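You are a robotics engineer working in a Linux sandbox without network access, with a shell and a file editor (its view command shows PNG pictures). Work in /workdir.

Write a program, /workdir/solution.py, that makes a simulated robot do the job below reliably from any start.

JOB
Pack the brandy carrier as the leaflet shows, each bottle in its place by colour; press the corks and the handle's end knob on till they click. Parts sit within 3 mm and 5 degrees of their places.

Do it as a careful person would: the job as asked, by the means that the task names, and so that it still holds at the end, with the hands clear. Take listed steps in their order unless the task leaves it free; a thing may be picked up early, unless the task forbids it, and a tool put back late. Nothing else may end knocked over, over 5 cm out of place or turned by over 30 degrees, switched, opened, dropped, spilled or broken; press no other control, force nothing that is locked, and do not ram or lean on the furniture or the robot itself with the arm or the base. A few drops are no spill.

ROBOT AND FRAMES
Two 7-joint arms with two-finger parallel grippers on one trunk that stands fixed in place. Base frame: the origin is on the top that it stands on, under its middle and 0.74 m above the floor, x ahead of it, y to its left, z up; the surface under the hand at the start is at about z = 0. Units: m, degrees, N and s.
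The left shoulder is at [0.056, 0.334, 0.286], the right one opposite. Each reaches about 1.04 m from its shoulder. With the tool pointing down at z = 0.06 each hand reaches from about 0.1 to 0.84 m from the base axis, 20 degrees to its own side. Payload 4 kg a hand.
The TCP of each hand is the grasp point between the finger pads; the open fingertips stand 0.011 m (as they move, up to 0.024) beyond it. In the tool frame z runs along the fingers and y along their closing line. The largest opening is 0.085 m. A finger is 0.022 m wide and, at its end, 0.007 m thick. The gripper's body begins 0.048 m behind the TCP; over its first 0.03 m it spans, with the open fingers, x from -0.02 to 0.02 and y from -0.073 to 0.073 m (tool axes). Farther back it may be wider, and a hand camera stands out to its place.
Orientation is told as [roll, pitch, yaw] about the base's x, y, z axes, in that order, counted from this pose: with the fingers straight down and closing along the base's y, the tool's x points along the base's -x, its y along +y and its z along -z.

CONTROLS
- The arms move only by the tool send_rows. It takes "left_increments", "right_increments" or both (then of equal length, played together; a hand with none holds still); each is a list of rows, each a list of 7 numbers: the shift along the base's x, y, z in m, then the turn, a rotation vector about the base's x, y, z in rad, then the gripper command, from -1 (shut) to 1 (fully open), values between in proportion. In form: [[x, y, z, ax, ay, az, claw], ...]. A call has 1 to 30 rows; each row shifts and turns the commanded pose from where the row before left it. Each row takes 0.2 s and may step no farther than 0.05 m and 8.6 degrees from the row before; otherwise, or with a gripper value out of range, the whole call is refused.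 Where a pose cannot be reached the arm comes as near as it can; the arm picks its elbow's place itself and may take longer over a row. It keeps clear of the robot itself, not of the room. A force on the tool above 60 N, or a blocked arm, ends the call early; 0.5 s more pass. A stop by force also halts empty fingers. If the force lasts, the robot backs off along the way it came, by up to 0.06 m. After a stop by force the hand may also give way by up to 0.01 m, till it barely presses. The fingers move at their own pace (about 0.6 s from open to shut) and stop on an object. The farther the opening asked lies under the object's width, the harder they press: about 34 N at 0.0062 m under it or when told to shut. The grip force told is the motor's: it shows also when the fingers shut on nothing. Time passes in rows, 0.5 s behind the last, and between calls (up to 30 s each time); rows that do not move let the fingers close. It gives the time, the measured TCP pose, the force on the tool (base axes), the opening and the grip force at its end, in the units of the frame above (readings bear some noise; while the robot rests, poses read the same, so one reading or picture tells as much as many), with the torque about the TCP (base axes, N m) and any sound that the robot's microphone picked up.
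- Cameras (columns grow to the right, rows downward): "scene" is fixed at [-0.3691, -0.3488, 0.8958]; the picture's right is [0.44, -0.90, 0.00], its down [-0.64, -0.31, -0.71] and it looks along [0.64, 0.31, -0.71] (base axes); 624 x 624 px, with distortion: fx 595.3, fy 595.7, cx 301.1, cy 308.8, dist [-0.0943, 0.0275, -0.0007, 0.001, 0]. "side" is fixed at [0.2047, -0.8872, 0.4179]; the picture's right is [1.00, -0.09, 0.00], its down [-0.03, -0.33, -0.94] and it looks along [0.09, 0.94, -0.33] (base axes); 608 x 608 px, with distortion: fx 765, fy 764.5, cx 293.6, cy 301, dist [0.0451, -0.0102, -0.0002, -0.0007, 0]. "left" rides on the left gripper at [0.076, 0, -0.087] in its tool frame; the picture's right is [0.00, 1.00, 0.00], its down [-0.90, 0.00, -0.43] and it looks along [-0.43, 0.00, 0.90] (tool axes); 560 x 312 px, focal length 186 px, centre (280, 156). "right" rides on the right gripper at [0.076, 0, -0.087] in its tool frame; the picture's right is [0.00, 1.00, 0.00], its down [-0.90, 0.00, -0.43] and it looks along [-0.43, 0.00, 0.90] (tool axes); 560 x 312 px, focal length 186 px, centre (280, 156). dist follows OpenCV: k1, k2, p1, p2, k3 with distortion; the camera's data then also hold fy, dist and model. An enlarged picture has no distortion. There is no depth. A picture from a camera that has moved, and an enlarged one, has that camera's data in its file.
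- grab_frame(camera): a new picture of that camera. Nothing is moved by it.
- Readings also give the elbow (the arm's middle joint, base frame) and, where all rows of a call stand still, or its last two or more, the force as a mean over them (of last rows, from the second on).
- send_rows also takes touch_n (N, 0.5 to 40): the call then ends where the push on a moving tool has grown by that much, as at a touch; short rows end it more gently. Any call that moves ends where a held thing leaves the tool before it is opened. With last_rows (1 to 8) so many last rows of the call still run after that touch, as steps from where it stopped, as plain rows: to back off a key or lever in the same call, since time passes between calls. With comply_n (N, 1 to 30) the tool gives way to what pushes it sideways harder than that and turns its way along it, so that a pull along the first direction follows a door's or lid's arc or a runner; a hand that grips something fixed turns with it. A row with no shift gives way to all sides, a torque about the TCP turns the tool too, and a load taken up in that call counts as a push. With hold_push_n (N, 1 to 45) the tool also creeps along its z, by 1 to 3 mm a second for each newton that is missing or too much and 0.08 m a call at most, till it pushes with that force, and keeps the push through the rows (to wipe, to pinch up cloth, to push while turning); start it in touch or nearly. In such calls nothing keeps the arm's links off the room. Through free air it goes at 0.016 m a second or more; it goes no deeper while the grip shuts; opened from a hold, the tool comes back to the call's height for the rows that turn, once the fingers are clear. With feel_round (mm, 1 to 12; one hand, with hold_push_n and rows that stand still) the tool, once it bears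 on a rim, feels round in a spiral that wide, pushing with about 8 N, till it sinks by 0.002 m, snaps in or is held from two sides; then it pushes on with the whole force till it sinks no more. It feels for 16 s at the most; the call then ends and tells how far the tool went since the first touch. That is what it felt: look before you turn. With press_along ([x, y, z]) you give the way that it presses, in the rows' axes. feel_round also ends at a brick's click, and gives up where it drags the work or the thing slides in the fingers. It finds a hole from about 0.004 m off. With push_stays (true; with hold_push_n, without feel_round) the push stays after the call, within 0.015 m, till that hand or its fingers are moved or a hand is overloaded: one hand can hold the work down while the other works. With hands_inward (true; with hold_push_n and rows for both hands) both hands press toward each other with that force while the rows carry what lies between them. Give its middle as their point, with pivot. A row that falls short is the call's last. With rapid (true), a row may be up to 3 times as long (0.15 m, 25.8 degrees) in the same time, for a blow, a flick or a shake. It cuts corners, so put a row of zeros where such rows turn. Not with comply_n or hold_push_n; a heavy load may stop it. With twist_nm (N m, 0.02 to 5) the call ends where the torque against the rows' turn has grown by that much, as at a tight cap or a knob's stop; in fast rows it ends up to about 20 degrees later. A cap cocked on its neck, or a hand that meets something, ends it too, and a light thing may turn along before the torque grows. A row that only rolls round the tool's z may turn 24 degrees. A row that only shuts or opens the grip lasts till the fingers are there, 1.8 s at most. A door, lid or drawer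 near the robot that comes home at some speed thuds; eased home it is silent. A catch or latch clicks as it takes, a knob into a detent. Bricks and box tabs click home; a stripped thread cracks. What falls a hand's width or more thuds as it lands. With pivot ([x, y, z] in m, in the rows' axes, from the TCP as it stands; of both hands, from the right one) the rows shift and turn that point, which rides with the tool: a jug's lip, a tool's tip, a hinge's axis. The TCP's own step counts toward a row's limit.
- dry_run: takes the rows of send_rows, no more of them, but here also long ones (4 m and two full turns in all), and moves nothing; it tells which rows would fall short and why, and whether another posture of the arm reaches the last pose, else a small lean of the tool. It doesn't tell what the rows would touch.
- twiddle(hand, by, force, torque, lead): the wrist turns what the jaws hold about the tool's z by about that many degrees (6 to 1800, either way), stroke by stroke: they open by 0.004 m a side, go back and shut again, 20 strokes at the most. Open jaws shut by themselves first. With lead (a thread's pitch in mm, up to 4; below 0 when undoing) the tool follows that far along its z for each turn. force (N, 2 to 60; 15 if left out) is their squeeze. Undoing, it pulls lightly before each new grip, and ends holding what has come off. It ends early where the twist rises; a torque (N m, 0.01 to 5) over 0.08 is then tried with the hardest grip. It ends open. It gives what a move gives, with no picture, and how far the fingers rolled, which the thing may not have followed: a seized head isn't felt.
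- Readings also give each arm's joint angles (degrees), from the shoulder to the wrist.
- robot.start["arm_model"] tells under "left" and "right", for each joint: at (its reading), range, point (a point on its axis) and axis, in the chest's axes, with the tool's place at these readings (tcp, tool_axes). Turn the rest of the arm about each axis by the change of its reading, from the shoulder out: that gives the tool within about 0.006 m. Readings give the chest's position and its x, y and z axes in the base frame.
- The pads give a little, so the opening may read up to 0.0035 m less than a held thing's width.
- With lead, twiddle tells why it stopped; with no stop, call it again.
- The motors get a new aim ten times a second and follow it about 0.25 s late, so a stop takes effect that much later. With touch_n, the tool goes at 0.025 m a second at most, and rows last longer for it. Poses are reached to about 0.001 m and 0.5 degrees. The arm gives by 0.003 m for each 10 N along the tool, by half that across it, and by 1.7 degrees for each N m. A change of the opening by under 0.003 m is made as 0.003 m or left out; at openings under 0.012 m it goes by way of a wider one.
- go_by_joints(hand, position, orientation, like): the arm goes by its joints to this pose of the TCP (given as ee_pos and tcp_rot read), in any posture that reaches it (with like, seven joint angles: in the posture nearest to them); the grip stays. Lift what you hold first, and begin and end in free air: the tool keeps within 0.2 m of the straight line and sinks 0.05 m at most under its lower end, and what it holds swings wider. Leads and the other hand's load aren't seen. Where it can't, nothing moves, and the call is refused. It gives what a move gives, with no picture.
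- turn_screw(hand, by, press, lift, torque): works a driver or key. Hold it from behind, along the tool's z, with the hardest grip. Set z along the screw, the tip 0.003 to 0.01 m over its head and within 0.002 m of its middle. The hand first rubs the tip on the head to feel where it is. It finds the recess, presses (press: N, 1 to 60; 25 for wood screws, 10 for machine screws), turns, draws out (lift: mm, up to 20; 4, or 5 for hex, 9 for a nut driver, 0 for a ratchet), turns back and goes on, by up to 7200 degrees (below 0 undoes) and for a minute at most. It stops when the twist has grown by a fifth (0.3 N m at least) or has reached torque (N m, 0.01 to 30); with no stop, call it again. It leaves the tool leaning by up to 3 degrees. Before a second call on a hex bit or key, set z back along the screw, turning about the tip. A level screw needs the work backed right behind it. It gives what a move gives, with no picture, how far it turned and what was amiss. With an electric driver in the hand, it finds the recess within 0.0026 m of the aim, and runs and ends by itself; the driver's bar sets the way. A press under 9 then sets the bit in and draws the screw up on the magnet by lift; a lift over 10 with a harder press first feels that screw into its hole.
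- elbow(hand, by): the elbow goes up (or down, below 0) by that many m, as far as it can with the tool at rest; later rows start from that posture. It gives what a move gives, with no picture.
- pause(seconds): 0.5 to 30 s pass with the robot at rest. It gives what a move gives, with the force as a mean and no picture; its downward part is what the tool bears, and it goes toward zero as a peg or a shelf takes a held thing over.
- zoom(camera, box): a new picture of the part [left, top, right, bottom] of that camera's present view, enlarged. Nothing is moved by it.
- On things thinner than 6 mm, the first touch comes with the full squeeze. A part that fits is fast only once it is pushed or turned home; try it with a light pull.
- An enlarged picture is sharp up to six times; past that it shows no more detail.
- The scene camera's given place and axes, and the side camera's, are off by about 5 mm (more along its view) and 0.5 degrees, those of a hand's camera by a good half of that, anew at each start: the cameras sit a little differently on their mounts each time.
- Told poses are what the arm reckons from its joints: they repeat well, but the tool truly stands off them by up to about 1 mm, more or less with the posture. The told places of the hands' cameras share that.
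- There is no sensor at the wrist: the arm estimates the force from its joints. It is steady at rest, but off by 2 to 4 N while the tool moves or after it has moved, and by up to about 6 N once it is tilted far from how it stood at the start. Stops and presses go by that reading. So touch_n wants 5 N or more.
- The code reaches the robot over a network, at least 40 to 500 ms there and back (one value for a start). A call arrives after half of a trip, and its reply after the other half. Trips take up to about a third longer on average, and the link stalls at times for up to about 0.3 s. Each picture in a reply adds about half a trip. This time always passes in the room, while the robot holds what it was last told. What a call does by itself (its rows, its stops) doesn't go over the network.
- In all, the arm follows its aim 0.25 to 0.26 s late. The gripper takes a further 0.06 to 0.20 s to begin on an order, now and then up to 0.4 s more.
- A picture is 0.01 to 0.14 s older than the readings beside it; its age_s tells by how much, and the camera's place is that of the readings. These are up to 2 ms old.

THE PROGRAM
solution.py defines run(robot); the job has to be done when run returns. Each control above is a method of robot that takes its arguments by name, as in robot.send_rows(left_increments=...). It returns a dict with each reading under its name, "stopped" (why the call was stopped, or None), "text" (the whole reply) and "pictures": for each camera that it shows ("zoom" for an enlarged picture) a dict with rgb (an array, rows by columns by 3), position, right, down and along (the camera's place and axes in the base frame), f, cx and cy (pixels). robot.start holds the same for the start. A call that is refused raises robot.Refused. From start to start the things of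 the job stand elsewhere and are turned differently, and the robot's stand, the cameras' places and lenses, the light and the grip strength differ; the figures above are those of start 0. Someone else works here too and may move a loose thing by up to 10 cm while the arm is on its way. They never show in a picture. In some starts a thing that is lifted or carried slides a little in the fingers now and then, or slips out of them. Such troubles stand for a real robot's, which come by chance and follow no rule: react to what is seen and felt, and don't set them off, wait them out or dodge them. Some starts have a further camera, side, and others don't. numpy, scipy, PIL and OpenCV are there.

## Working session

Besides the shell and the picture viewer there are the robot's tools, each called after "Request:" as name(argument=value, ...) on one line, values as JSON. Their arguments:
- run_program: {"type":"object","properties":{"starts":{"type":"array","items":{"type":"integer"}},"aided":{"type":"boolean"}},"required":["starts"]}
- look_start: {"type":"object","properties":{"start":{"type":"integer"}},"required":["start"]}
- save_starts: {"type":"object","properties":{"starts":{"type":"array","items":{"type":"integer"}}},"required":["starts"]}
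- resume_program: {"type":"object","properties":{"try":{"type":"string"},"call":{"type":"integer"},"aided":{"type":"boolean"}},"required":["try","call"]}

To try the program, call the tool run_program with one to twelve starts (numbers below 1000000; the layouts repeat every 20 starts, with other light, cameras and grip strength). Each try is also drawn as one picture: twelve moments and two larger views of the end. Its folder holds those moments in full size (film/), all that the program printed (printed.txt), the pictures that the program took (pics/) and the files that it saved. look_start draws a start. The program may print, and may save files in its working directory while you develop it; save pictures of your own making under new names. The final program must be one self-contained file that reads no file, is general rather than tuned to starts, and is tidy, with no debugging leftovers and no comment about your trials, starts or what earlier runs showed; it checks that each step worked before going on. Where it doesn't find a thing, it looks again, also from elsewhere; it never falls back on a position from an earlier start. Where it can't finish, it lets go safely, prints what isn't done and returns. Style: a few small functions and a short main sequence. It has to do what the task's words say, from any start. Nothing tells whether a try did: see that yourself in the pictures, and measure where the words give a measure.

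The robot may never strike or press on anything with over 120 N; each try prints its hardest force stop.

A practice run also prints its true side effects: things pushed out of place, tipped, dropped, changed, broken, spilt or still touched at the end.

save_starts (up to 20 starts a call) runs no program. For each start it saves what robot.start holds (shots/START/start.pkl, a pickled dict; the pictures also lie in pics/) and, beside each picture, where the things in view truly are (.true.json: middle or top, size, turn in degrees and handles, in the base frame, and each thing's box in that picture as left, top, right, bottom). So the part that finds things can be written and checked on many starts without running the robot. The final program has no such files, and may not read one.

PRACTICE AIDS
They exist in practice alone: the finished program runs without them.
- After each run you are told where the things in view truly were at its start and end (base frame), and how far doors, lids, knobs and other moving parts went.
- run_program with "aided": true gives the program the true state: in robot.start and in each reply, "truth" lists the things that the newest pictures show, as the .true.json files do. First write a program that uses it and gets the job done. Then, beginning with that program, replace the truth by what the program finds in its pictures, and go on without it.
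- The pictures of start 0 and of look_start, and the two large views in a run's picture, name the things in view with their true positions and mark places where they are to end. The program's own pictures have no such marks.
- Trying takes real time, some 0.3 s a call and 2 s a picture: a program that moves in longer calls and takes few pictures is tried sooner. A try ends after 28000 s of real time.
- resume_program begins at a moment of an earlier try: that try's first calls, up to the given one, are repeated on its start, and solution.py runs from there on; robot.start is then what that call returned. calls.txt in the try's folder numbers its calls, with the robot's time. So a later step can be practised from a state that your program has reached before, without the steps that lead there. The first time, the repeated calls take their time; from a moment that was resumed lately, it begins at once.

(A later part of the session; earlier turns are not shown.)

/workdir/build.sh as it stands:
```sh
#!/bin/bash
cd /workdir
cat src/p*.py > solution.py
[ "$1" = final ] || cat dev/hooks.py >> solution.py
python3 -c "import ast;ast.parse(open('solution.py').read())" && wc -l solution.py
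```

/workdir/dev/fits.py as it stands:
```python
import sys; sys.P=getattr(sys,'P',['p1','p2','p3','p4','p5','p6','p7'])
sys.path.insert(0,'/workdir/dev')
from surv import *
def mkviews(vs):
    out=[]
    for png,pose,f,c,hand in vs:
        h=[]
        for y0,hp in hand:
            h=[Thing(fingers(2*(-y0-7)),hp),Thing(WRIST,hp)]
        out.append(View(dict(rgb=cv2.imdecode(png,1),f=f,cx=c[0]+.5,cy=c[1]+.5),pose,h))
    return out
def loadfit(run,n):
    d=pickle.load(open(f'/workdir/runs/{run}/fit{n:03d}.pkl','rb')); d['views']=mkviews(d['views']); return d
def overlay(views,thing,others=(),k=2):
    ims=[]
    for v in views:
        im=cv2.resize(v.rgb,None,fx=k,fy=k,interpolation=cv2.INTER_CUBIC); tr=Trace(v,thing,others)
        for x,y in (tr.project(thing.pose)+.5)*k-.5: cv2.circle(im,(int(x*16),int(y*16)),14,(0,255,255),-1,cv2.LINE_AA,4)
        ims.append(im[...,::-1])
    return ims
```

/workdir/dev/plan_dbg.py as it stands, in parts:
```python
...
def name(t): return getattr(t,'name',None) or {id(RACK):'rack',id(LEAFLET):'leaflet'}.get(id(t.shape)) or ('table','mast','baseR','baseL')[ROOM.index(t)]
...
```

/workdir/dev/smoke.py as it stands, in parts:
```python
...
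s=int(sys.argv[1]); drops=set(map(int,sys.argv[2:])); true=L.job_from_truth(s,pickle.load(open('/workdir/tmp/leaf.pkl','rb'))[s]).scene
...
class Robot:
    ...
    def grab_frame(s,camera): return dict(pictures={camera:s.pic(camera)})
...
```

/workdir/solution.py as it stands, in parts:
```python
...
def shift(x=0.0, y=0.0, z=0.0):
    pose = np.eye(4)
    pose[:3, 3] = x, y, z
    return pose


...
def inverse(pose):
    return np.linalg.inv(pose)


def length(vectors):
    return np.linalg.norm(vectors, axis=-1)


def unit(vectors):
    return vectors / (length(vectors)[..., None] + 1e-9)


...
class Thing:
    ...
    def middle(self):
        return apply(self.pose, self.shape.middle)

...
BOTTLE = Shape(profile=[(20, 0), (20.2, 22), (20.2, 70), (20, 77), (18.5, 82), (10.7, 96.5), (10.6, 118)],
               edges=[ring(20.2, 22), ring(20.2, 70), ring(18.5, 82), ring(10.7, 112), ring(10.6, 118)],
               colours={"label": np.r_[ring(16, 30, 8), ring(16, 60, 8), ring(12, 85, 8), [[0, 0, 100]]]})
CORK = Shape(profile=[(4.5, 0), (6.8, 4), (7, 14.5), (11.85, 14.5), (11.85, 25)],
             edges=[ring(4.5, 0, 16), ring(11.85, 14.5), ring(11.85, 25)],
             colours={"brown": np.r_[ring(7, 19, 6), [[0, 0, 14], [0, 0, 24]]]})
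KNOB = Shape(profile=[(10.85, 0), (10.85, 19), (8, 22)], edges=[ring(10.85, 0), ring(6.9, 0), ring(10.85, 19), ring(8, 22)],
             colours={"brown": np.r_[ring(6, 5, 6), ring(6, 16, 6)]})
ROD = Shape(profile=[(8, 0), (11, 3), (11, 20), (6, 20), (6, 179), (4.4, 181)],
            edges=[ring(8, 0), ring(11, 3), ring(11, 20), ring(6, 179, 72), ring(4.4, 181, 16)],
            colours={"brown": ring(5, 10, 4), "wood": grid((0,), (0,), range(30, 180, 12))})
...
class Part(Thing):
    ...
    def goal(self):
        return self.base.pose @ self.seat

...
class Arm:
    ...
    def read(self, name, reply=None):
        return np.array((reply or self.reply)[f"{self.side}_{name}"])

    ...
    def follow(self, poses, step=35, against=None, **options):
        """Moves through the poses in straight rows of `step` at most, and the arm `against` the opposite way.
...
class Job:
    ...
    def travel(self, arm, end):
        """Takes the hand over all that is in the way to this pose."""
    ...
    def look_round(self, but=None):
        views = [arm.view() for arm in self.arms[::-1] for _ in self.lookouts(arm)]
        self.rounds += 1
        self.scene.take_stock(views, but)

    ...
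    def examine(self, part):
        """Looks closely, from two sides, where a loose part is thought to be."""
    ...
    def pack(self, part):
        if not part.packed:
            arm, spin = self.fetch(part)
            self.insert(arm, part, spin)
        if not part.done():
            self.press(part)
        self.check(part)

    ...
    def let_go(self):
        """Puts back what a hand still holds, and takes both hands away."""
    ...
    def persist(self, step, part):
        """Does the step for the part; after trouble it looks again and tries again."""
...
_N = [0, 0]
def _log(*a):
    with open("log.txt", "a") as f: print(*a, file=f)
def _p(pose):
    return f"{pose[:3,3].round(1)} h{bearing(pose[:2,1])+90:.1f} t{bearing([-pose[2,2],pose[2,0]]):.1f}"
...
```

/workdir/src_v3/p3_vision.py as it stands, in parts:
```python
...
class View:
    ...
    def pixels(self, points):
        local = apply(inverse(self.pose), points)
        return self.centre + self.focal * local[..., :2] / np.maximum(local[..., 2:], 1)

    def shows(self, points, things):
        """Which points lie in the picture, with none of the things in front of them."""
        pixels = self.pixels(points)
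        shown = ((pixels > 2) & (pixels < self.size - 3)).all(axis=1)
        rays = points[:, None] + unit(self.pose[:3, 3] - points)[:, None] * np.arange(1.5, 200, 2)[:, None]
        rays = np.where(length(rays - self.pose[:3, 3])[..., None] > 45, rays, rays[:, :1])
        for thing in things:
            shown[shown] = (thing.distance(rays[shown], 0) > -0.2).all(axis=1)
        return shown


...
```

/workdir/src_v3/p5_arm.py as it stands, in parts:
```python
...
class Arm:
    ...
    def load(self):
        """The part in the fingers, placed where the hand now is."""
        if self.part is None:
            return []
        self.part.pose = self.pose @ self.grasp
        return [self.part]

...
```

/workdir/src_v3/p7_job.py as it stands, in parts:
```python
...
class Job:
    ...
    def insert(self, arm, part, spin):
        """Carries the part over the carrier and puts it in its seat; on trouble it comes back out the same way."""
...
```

```bash
cd /workdir; cat dev/smoke.py dev/rand_test.py dev/plan_test.py dev/plan_dbg.py dev/surv.py; ls runs/014_start118/film runs/014_start118/pics | head -30; ls runs/014_start118/pics | wc -l; du -sh runs; df -h /workdir | tail -1
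```

```text
"""Runs the BUILT solution.py on a kinematic mock (vision stubbed) to catch code errors. smoke.py LAYOUT [drop-at-nth-grip ...]"""
import sys,os,pickle,time; sys.path.insert(0,'/workdir/dev')
import numpy as np, layout as L
from scipy.spatial.transform import Rotation as Ro
os.makedirs('/workdir/tmp/smoke',exist_ok=True); os.chdir('/workdir/tmp/smoke'); os.system('rm -f *')
src=open('/workdir/solution.py').read(); head,_,hooks=src.partition('# ================================================================ dev hooks')
G={}; exec(compile(head,'solution','exec'),G)
s=int(sys.argv[1]); drops=set(map(int,sys.argv[2:])); true=L.job_from_truth(s,pickle.load(open('/workdir/tmp/leaf.pkl','rb'))[s]).scene
G['fit']=lambda thing,views,play,pivot=None,others=(),tolerance=.2:(thing.pose,.9)
def stock(self,views,but=None):
    if self.carrier.pose is None:
        self.fixed+=[G['Thing'](G['RACK'],true.fixed[4].pose),G['Thing'](G['LEAFLET'],true.fixed[5].pose)]; self.carrier.pose=true.carrier.pose
    for p,t in zip(self.parts,true.parts):
        if p.pose is None: p.pose=t.pose
G['Scene'].take_stock=stock; G['Scene'].face_logo=lambda self,view:True
J=[]; ji=G['Job'].__init__
def jinit(self,r): ji(self,r); J.append(self)
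G['Job'].__init__=jinit
tk=G['Job'].take
def take(self,arm,part,hold):
    R.width=hold.width; R.n+=1
    try: tk(self,arm,part,hold)
    finally: R.width=0
    if R.n in drops: R.drop=True
G['Job'].take=take
exec(compile('\n'*head.count('\n')+hooks,'solution','exec'),G)
class Robot:
    class Refused(Exception): pass
    width=0; n=0; drop=False; t=0; calls=0
    def __init__(s):
        s.P={h:G['shift'](400,y,350)@G['pointing'](0) for h,y in (('left',300),('right',-100))}; s.W=dict(left=85,right=85); s.C=dict(left=1,right=1); s.start=s.reply()
    def reply(s,text='ok',stopped=None):
        s.calls+=1; r=dict(time=s.t,text=text,stopped=stopped)
        for h,p in s.P.items():
            post=J[0].arms[h=='right'].posture(p) if J else None
            r.update({h+'_ee_pos':p[:3,3]/1000,h+'_tcp_rot':Ro.from_matrix((p@G['turn'](y=180))[:3,:3]).as_euler('xyz',degrees=True),h+'_grip_width':s.W[h]/1000,h+'_force':[0,0,0],h+'_grip_force':0,h+'_elbow':post[0]/1000 if post else [0,0,0]})
        return r
    def send_rows(s,left_increments=None,right_increments=None,touch_n=None):
        for h,rows in (('left',left_increments),('right',right_increments)):
            if rows is None: continue
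            assert 1<=len(rows)<=30; s.t+=.2*len(rows)+.7
            for r in rows:
                assert np.linalg.norm(r[:3])<=.05 and np.linalg.norm(r[3:6])<=.15 and -1<=r[6]<=1,r
                p=s.P[h].copy(); p[:3,3]+=1000*np.array(r[:3]); p[:3,:3]=Ro.from_rotvec(r[3:6]).as_matrix()@p[:3,:3]; s.P[h]=p
                if r[6]!=s.C[h]: s.C[h]=r[6]; s.W[h]=max((r[6]+1)*42.5,s.width if r[6]==-1 else 0)
                if s.drop: s.drop=False; s.W[h]=0; return s.reply(stopped='stopped in row 1 (x): the held thing left the tool')
        return s.reply('heard: snap' if touch_n and touch_n>20 else 'ok')
    def go_by_joints(s,hand,position,orientation,like):
        p=G['shift'](*1000*np.array(position)); p[:3,:3]=Ro.from_euler('xyz',orientation,degrees=True).as_matrix(); s.P[hand]=p@G['turn'](y=180); return s.reply()
    def elbow(s,hand,by): return s.reply()
    def pic(s,h):
        c=s.P[h]@G['CAMERA']; return dict(rgb=np.zeros((312,560,3),np.uint8),position=c[:3,3]/1000,right=c[:3,0],down=c[:3,1],along=c[:3,2],f=186.2,cx=280,cy=156)
    def grab_frame(s,camera): return dict(pictures={camera:s.pic(camera)})
    def zoom(s,camera,box):
        assert 0<=box[0]<box[2]<=560 and 0<=box[1]<box[3]<=312,box
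        return dict(pictures=dict(zoom=s.pic(camera)))
R=Robot(); t=time.time(); G['run'](R); print('smoke done: sim',round(R.t),'calls',R.calls,'real',round(time.time()-t))
import sys; sys.path.insert(0,'/workdir/dev')
from plan_test import *
SRC=[job_from_truth(s,LEAF.get(s)).scene for s in range(20)]
def random_job(seed):
    g=np.random.default_rng(seed); s=g.choice(sorted(LEAF)); j=job_from_truth(s,LEAF[s]); sc=j.scene; r=sc.fixed[4].pose[:2,3]
    for p in [sc.carrier]+sc.parts[2:14]: p.pose=None
    for i,p in [(-1,sc.carrier)]+list(enumerate(sc.parts))[2:14]:
        while True:
            o=SRC[g.integers(20)]; q=o.carrier if i<0 else o.parts[g.integers(2,8) if i<8 else g.integers(8,14)]
            if q.pose is None: continue
            xy=q.pose[:2,3]-o.fixed[4].pose[:2,3]+r+g.normal(0,20,2); pose=shift(*xy)@turn(z=g.uniform(0,360))
            if i>=8 and g.random()<0.06: pose=pose@resting(CORK,64.3)[0]
            sk=apply(pose,p.shape.skin(10))
            if xy[0]>40 and min(t.distance(sk,50).min() for t in sc.things(ROOM[0]))>(22 if i<8 else 15): p.pose=pose; break
    return j
if __name__=='__main__':
  for s in range(int(sys.argv[1]),int(sys.argv[2])):
    j=random_job(s); t0=time.time(); print('rand',s,flush=True)
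    for part in [j.scene.carrier]+j.scene.parts: do(j,part,len(sys.argv)>3)
import sys; sys.path.insert(0,'/workdir/dev')
from layout import *
def P(pose): return f"{pose[:3,3].round()} h{bearing(pose[:2,1])+90:.0f} t{bearing([-pose[2,2],pose[2,0]]):.0f}"
LEAF=pickle.load(open('/workdir/tmp/leaf.pkl','rb'))
def do(j,part,verbose=True):
    sc=j.scene
    for k in range(3):
        t=time.time(); pl=Planner(sc,j.arms,part); goal=working_spot(sc,j.arms) if part is sc.carrier else part.goal()
        try: m=pl.move_to(goal)
        except Trouble as e: print('  FAIL',e); break
        final=np.allclose(m.goal,goal)
        if verbose or not final or m.cost>12 or k: print(f"  {part.name[:6]+part.name[-5:]:11} {m.arm.side[0]} {P(part.pose@m.hold.pose)} -> {P(m.goal@m.spin@m.hold.pose)} c{m.cost:.1f} {time.time()-t:.1f}s", '' if final else 'VIA')
        if final: break
        part.pose=shift(z=-3)@m.goal@m.spin
    else: print('  FAIL loops')
    part.pose=goal; part.packed=part is not sc.carrier
if __name__=='__main__':
  for s in map(int,sys.argv[2:]):
    j=job_from_truth(s,LEAF.get(s)); print('start',s); t0=time.time()
    for part in [j.scene.carrier]+j.scene.parts: do(j,part,sys.argv[1]=='v')
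    print(f'  total {time.time()-t0:.0f}s')
import sys; sys.path.insert(0,'/workdir/dev')
from plan_test import *
def loadplan(run,n):
    d=pickle.load(open(f'/workdir/runs/{run}/plan{n:02d}.pkl','rb')); j=Job(R); sc=j.scene
    for a in j.arms: a.pose=a.rest
    sc.fixed+=[Thing(RACK,d['fixed'][0]),Thing(LEAFLET,d['fixed'][1])]
    for p,(n_,pose,packed) in zip([sc.carrier]+sc.parts,d['parts']): p.pose,p.packed=pose,packed
    return j,[p for p in [sc.carrier]+sc.parts if p.name==d['part']][0]
def name(t): return getattr(t,'name',None) or {id(RACK):'rack',id(LEAFLET):'leaflet'}.get(id(t.shape)) or ('table','mast','baseR','baseL')[ROOM.index(t)]
def why(j,part,places,arms,slack):
    th=j.scene.things(part)
    for arm in arms:
        for k,h in enumerate(part.kind.holds):
            ch=[[p@s@h.pose for p in places] for s in part.kind.spins]; st=[max(map(arm.strain,c)) for c in ch]; res=[]
            for i in np.argsort(st):
                if st[i]==np.inf: break
                g=room(hand_points(round(h.width+slack)),ch[i]+raised(ch[i][-1],15,35,65,110),th,12); res.append((g.min(),st[i],i,name(th[g.argmin()])))
            if res: g,s_,i,nm=max(res); print(f'   {arm.side[0]} hold{k} {P(ch[i][-1])} strain {s_:.1f} gap {g:.1f} {nm}')
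def diag(j,part):
    k=part.kind; sc=j.scene; arms={sc.rod:j.arms[1:],sc.knob:j.arms[:1]}.get(part,j.arms)
    print(part.name,'picks'); why(j,part,raised(part.pose,180,45,0),j.arms,k.slack)
    print(' puts'); why(j,part,[part.goal()@p for p in (k.above,*itertools.chain(*k.legs),shift())],arms,RELEASE_BY)
    do(j,part)
if __name__=='__main__':
    for a in sys.argv[1:]:
        run,n=a.split(':'); diag(*loadplan(run,int(n)))
import sys; sys.path.insert(0,'/workdir/dev')
from dbg import *
globals().update(load(sys.P if hasattr(sys,'P') else ['p1','p2','p3']))
np.set_printoptions(precision=2,suppress=True,linewidth=200)
from PIL import Image
def truth(s):
    T={}
    for f in glob.glob(f'/workdir/shots/{s%20}/pics/*.true.json'):
        for t in json.load(open(f))['things']: T[t['name'],tuple(t['centre'])]=t
    return list(T.values())
def views(s):
    out=[]
    for a in pickle.load(open(glob.glob(f'/workdir/runs/*_start{s}/survey.pkl')[-1],'rb')):
        for rgb,p,o in a['shots']: out.append(View(dict(rgb=rgb,f=186.2,cx=280,cy=156),p@a['camera'],[Thing(fingers(o),p),Thing(WRIST,p)]))
    return out
runs/014_start118/film:
00_0s.png
01_41s.png
02_79s.png
03_142s.png
04_234s.png
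05_343s.png
06_480s.png
07_665s.png
08_916s.png
09_1072s.png
10_1267s.png
11_1467s.png

runs/014_start118/pics:
000_left.json
000_left.png
000_right.json
000_right.png
000_scene.json
000_scene.png
000_side.json
000_side.png
008_zoom.json
008_zoom.png
011_zoom.json
011_zoom.png
015_zoom.json
015_zoom.png
018_zoom.json
380
5.6G	runs
/dev/vda        252G  7.3G   74G   9% /
```

```bash
cd /workdir; python3 -c "
import json,glob
d=json.load(open(glob.glob('shots/15/pics/*scene*.true.json')[0]))
print(d.keys())
for t in d['things']: print(t)
" | cut -c1-260; grep -n "left the tool" runs/014_start115/calls.txt | cut -c1-200; sed -n 84,90p runs/014_start115/calls.txt | cut -c1-160
```

```text
dict_keys(['time_s', 'things'])
{'name': 'bottle carrier', 'centre': [0.255, 0.047, 0.085], 'size': [0.148, 0.099, 0.169], 'yaw': 153.0, 'tilt': 0, 'foot_top_z': [0.0, 0.169], 'box': [236, 240, 308, 359]}
{'name': 'divider card', 'centre': [0.37, -0.125, 0.029], 'size': [0.086, 0.003, 0.05], 'yaw': 0.0, 'tilt': 0, 'foot_top_z': [0.004, 0.054], 'box': [187, 345, 193, 393]}
{'name': 'divider card', 'centre': [0.37, -0.175, 0.029], 'size': [0.086, 0.003, 0.05], 'yaw': 0.0, 'tilt': 0, 'foot_top_z': [0.004, 0.054], 'box': [160, 347, 166, 396]}
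{'name': 'plum brandy bottle', 'centre': [0.395, 0.419, 0.059], 'size': [0.04, 0.04, 0.118], 'yaw': -117.0, 'tilt': 0, 'foot_top_z': [0.0, 0.118], 'box': [459, 312, 486, 365]}
{'name': 'quince brandy bottle', 'centre': [0.275, 0.379, 0.059], 'size': [0.04, 0.04, 0.118], 'yaw': 155.0, 'tilt': 0, 'foot_top_z': [0.0, 0.118], 'box': [423, 272, 448, 323]}
{'name': 'sage brandy bottle', 'centre': [0.123, 0.176, 0.059], 'size': [0.04, 0.04, 0.118], 'yaw': -64.0, 'tilt': 0, 'foot_top_z': [0.0, 0.118], 'box': [315, 233, 335, 283]}
{'name': 'cherry liqueur bottle', 'centre': [0.386, 0.345, 0.059], 'size': [0.04, 0.04, 0.118], 'yaw': -88.0, 'tilt': 0, 'foot_top_z': [0.0, 0.118], 'box': [422, 313, 448, 366]}
{'name': 'walnut liqueur bottle', 'centre': [0.418, 0.207, 0.059], 'size': [0.04, 0.04, 0.118], 'yaw': -32.0, 'tilt': 0, 'foot_top_z': [0.0, 0.118], 'box': [357, 334, 381, 386]}
{'name': 'fig brandy bottle', 'centre': [0.185, 0.336, 0.059], 'size': [0.04, 0.04, 0.118], 'yaw': 149.0, 'tilt': 0, 'foot_top_z': [0.0, 0.118], 'box': [392, 244, 415, 294]}
{'name': 'handle rod', 'centre': [0.451, -0.25, 0.026], 'size': [0.022, 0.022, 0.181], 'yaw': 0.0, 'tilt': 90, 'foot_top_z': [0.014, 0.038], 'box': [71, 404, 173, 426]}
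{'name': 'cork', 'centre': [0.372, -0.26, 0.013], 'size': [0.024, 0.024, 0.025], 'yaw': 7.0, 'tilt': 0, 'foot_top_z': [0.0, 0.025], 'box': [112, 376, 126, 392]}
{'name': 'cork', 'centre': [0.186, -0.236, 0.01], 'size': [0.024, 0.024, 0.025], 'yaw': -33.0, 'tilt': 65, 'foot_top_z': [-0.01, 0.031], 'box': [127, 308, 141, 320]}
{'name': 'cork', 'centre': [0.542, -0.2, 0.013], 'size': [0.024, 0.024, 0.025], 'yaw': 97.0, 'tilt': 0, 'foot_top_z': [0.0, 0.025], 'box': [144, 448, 159, 465]}
{'name': 'cork', 'centre': [0.406, -0.005, 0.013], 'size': [0.024, 0.024, 0.025], 'yaw': 60.0, 'tilt': 0, 'foot_top_z': [0.0, 0.025], 'box': [249, 375, 262, 390]}
{'name': 'cork', 'centre': [0.303, 0.211, 0.013], 'size': [0.024, 0.024, 0.025], 'yaw': -28.0, 'tilt': 0, 'foot_top_z': [0.0, 0.025], 'box': [351, 323, 363, 337]}
{'name': 'cork', 'centre': [0.599, -0.127, 0.013], 'size': [0.024, 0.024, 0.025], 'yaw': -29.0, 'tilt': 0, 'foot_top_z': [0.0, 0.025], 'box': [188, 472, 203, 489]}
84 221.7 s send_rows
85 221.8 s zoom
86 223.0 s send_rows
87 223.1 s zoom
88 229.9 s send_rows
89 230.0 s grab_frame
90 235.0 s send_rows
```

```bash
cd /workdir; cat > tmp/crop.py <<'E'
import sys; sys.path.insert(0,'/workdir/dev')
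from fits import *
d=pickle.load(open('/workdir/runs/014_start118/survey22.pkl','rb')); vs=mkviews(d['views'])
ims=[]
for v in vs:
    p=v.pixels(np.array([[56,-271,13.]]))[0]
    if (p>0).all() and (p<v.size).all():
        M=np.array([[4,0,200-4*p[0]],[0,4,200-4*p[1]]],float); ims.append(cv2.warpAffine(v.rgb,M,(400,400),flags=cv2.INTER_CUBIC)[...,::-1])
cv2.imwrite('/workdir/tmp/a.png',np.hstack(ims[:4]))
print([(n,p[:3,3].round()) for n,p,k in d['parts'] if p is not None and not k])
E
python3 tmp/crop.py
```

```text
[('carrier', array([483.,  20.,   0.])), ("green bottle's cork", array([  52., -268.,    0.])), ('handle rod', array([ 500., -442.,   26.])), ('end knob', array([ 500., -196.,   24.]))]
```

View /workdir/tmp/a.png

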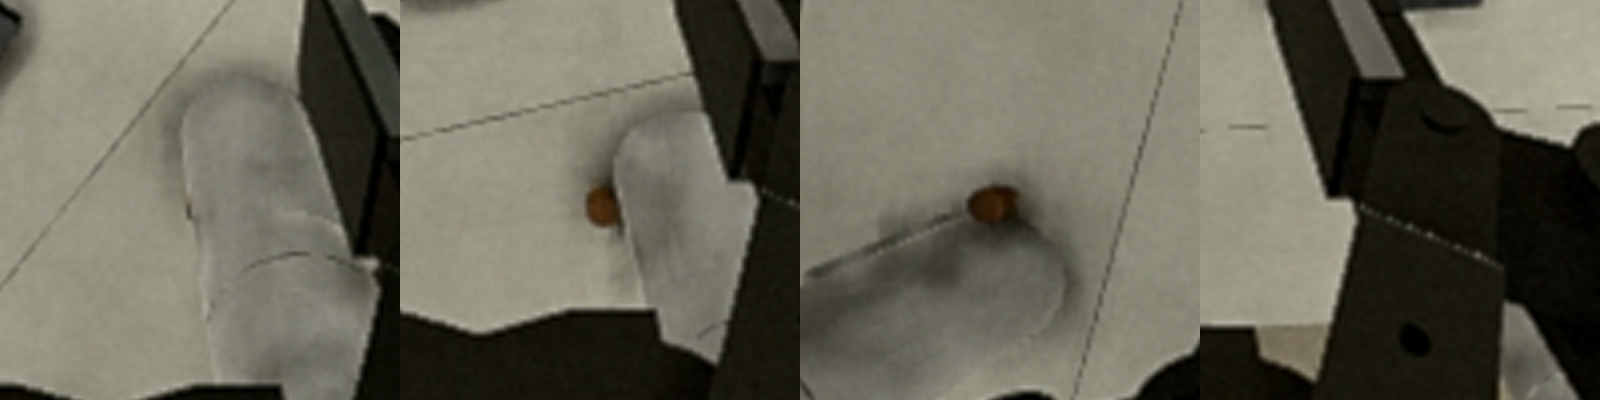

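```bash
cd /workdir; python3 - <<'E'
import re
p='src/p3_vision.py'; s=open(p).read()
old=s[s.index("        rays = points[:, None] + unit("):s.index("        for thing in things:\n            shown[shown]")]
new='''        toward = self.pose[:3, 3] - points
        steps = np.minimum(np.arange(1.5, length(toward).max(), 2), np.maximum(length(toward)[:, None] - 45, 1.5))
        rays = points[:, None] + unit(toward)[:, None] * steps[..., None]
'''
open(p,'w').write(s.replace(old,new))
E
cat > dev/drops.py <<'E'


# ================================================================ induced drops (dev only)
import random as _random
_R = _random.Random(_os.urandom(8))
_TN = dict(red="cherry", black="walnut", blue="fig", purple="plum", yellow="quince", green="sage")
def _truth(job, part):
    key = _TN[part.name.split()[0]] if part.shape is BOTTLE else part.name.split()[-1]
    found = {}
    for cam in ("scene", "side", "left", "right"):
        try: r = job.robot.grab_frame(camera=cam)
        except Exception: continue
        t = r.get("truth") or []
        for x in (t["things"] if isinstance(t, dict) else t):
            if key in x["name"]: found[tuple(x["centre"])] = x
        if found and part.shape in (BOTTLE, ROD): break
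    others = [o.middle() for o in job.scene.parts if o is not part and o.shape is part.shape and o.pose is not None]
    return [x for c, x in found.items() if all(length(1000 * np.array(c) - o) > 12 for o in others)]
def _drop(job, arm, part, spin):
    tool = part.goal() @ part.kind.above @ spin @ inverse(arm.grasp)
    k, send = _R.choice([2, 2, 3, 3, 4, 6, 8, 9, 10, 11, 12, 14, 16]), job.robot.send_rows
    class Shim:
        def send_rows(self, **o):
            rows = o[arm.side + "_increments"]; n = min(k, len(rows) - 2); rows = [list(r) for r in rows[:n + 2]]
            for r in rows[n:]: r[6] = min((arm.opening + 6) / 42.5 - 1, 1)
            reply = dict(send(**{arm.side + "_increments": rows})); reply["stopped"] = f"stopped in row {n} (x): INDUCED drop"
            return reply
    arm.robot = Shim()
    try: job.travel(arm, tool)
    finally: arm.robot = job.robot
_DROPS = set()
_insert = Job.insert
def _ins(self, arm, part, spin):
    if part.name in _DROPS:
        _DROPS.discard(part.name)
        try: _drop(self, arm, part, spin)
        except Trouble:
            arm.follow([arm.pose] * 5)
            _log("DROPPED", part.name, "at", _p(arm.pose), "from", part.home[:3, 3].round())
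            self.where = _truth(self, part) if part.shape is not KNOB else []
            _log("TRUTH", part.name, [{k: v for k, v in x.items() if k in ("centre", "tilt", "yaw", "foot_top_z")} for x in self.where])
            raise
    return _insert(self, arm, part, spin)
Job.insert = _ins
E
cat > dev/stats.py <<'E'
def run(robot):
    job = Job(robot); sc = job.scene
    for step in job.get_ready, job.find_front, job.set_up_carrier: job.persist(step, sc.carrier)
    corks = _R.random() < 0.5
    for part in sc.parts:
        try:
            if part.shape is CORK and not corks: continue
            if part.shape is BOTTLE and corks:
                job.pack(part); continue
            _DROPS.add(part.name); job.where = []
            job.pack(part)
        except (Trouble, robot.Refused) as e:
            try:
                job.let_go()
                if job.where: part.pose = shift(*1000 * np.array(job.where[0]["centre"]) - part.shape.middle)
                keep = part.pose
                if keep is not None: job.examine(part)
                _log("RESULT", part.name, None if part.pose is None else (part.middle().round(), round(np.degrees(np.arccos(part.pose[2, 2].clip(-1, 1))))), "fit", _N[0])
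                if part.pose is None: part.pose = keep
            except (Trouble, robot.Refused) as e: _log("STATS TROUBLE", e)
    for part in sc.parts:
        if not part.packed: part.pose = None
    job.look_round()
E
./build.sh; cat dev/drops.py dev/stats.py >> solution.py; sed -i 's/def grab_frame(s,camera): return dict(pictures={camera:s.pic(camera)})/def grab_frame(s,camera): return dict(pictures={camera:s.pic(camera if camera in s.P else "left")})/' dev/smoke.py;  export OMP_NUM_THREADS=1 OPENBLAS_NUM_THREADS=1; timeout 550 python3 dev/smoke.py 19 2>&1 | tail; grep -E "DROPPED|TRUTH|RESULT|STATS" tmp/smoke/log.txt | head
```

```text
1342 solution.py
smoke done: sim 697 calls 304 real 65
DROPPED left card at [ 444.3 -175.   239.9] h0.0 t-15.0 from [ 420. -175.    4.]
TRUTH left card []
RESULT left card (array([ 420., -175.,   29.]), 0) fit 10
DROPPED right card at [404.3  57.5 239.9] h-0.0 t-15.0 from [ 420. -125.    4.]
TRUTH right card []
RESULT right card (array([380.,  58.,  33.]), 0) fit 12
DROPPED red bottle's cork at [ 282.8 -194.4  222. ] h0.0 t-30.0 from [ 235. -288.    0.]
TRUTH red bottle's cork []
RESULT red bottle's cork (array([ 235., -288.,   12.]), 0) fit 86
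DROPPED black bottle's cork at [253.6  42.2 161.1] h-60.0 t-10.0 from [252.  45.   0.]
```

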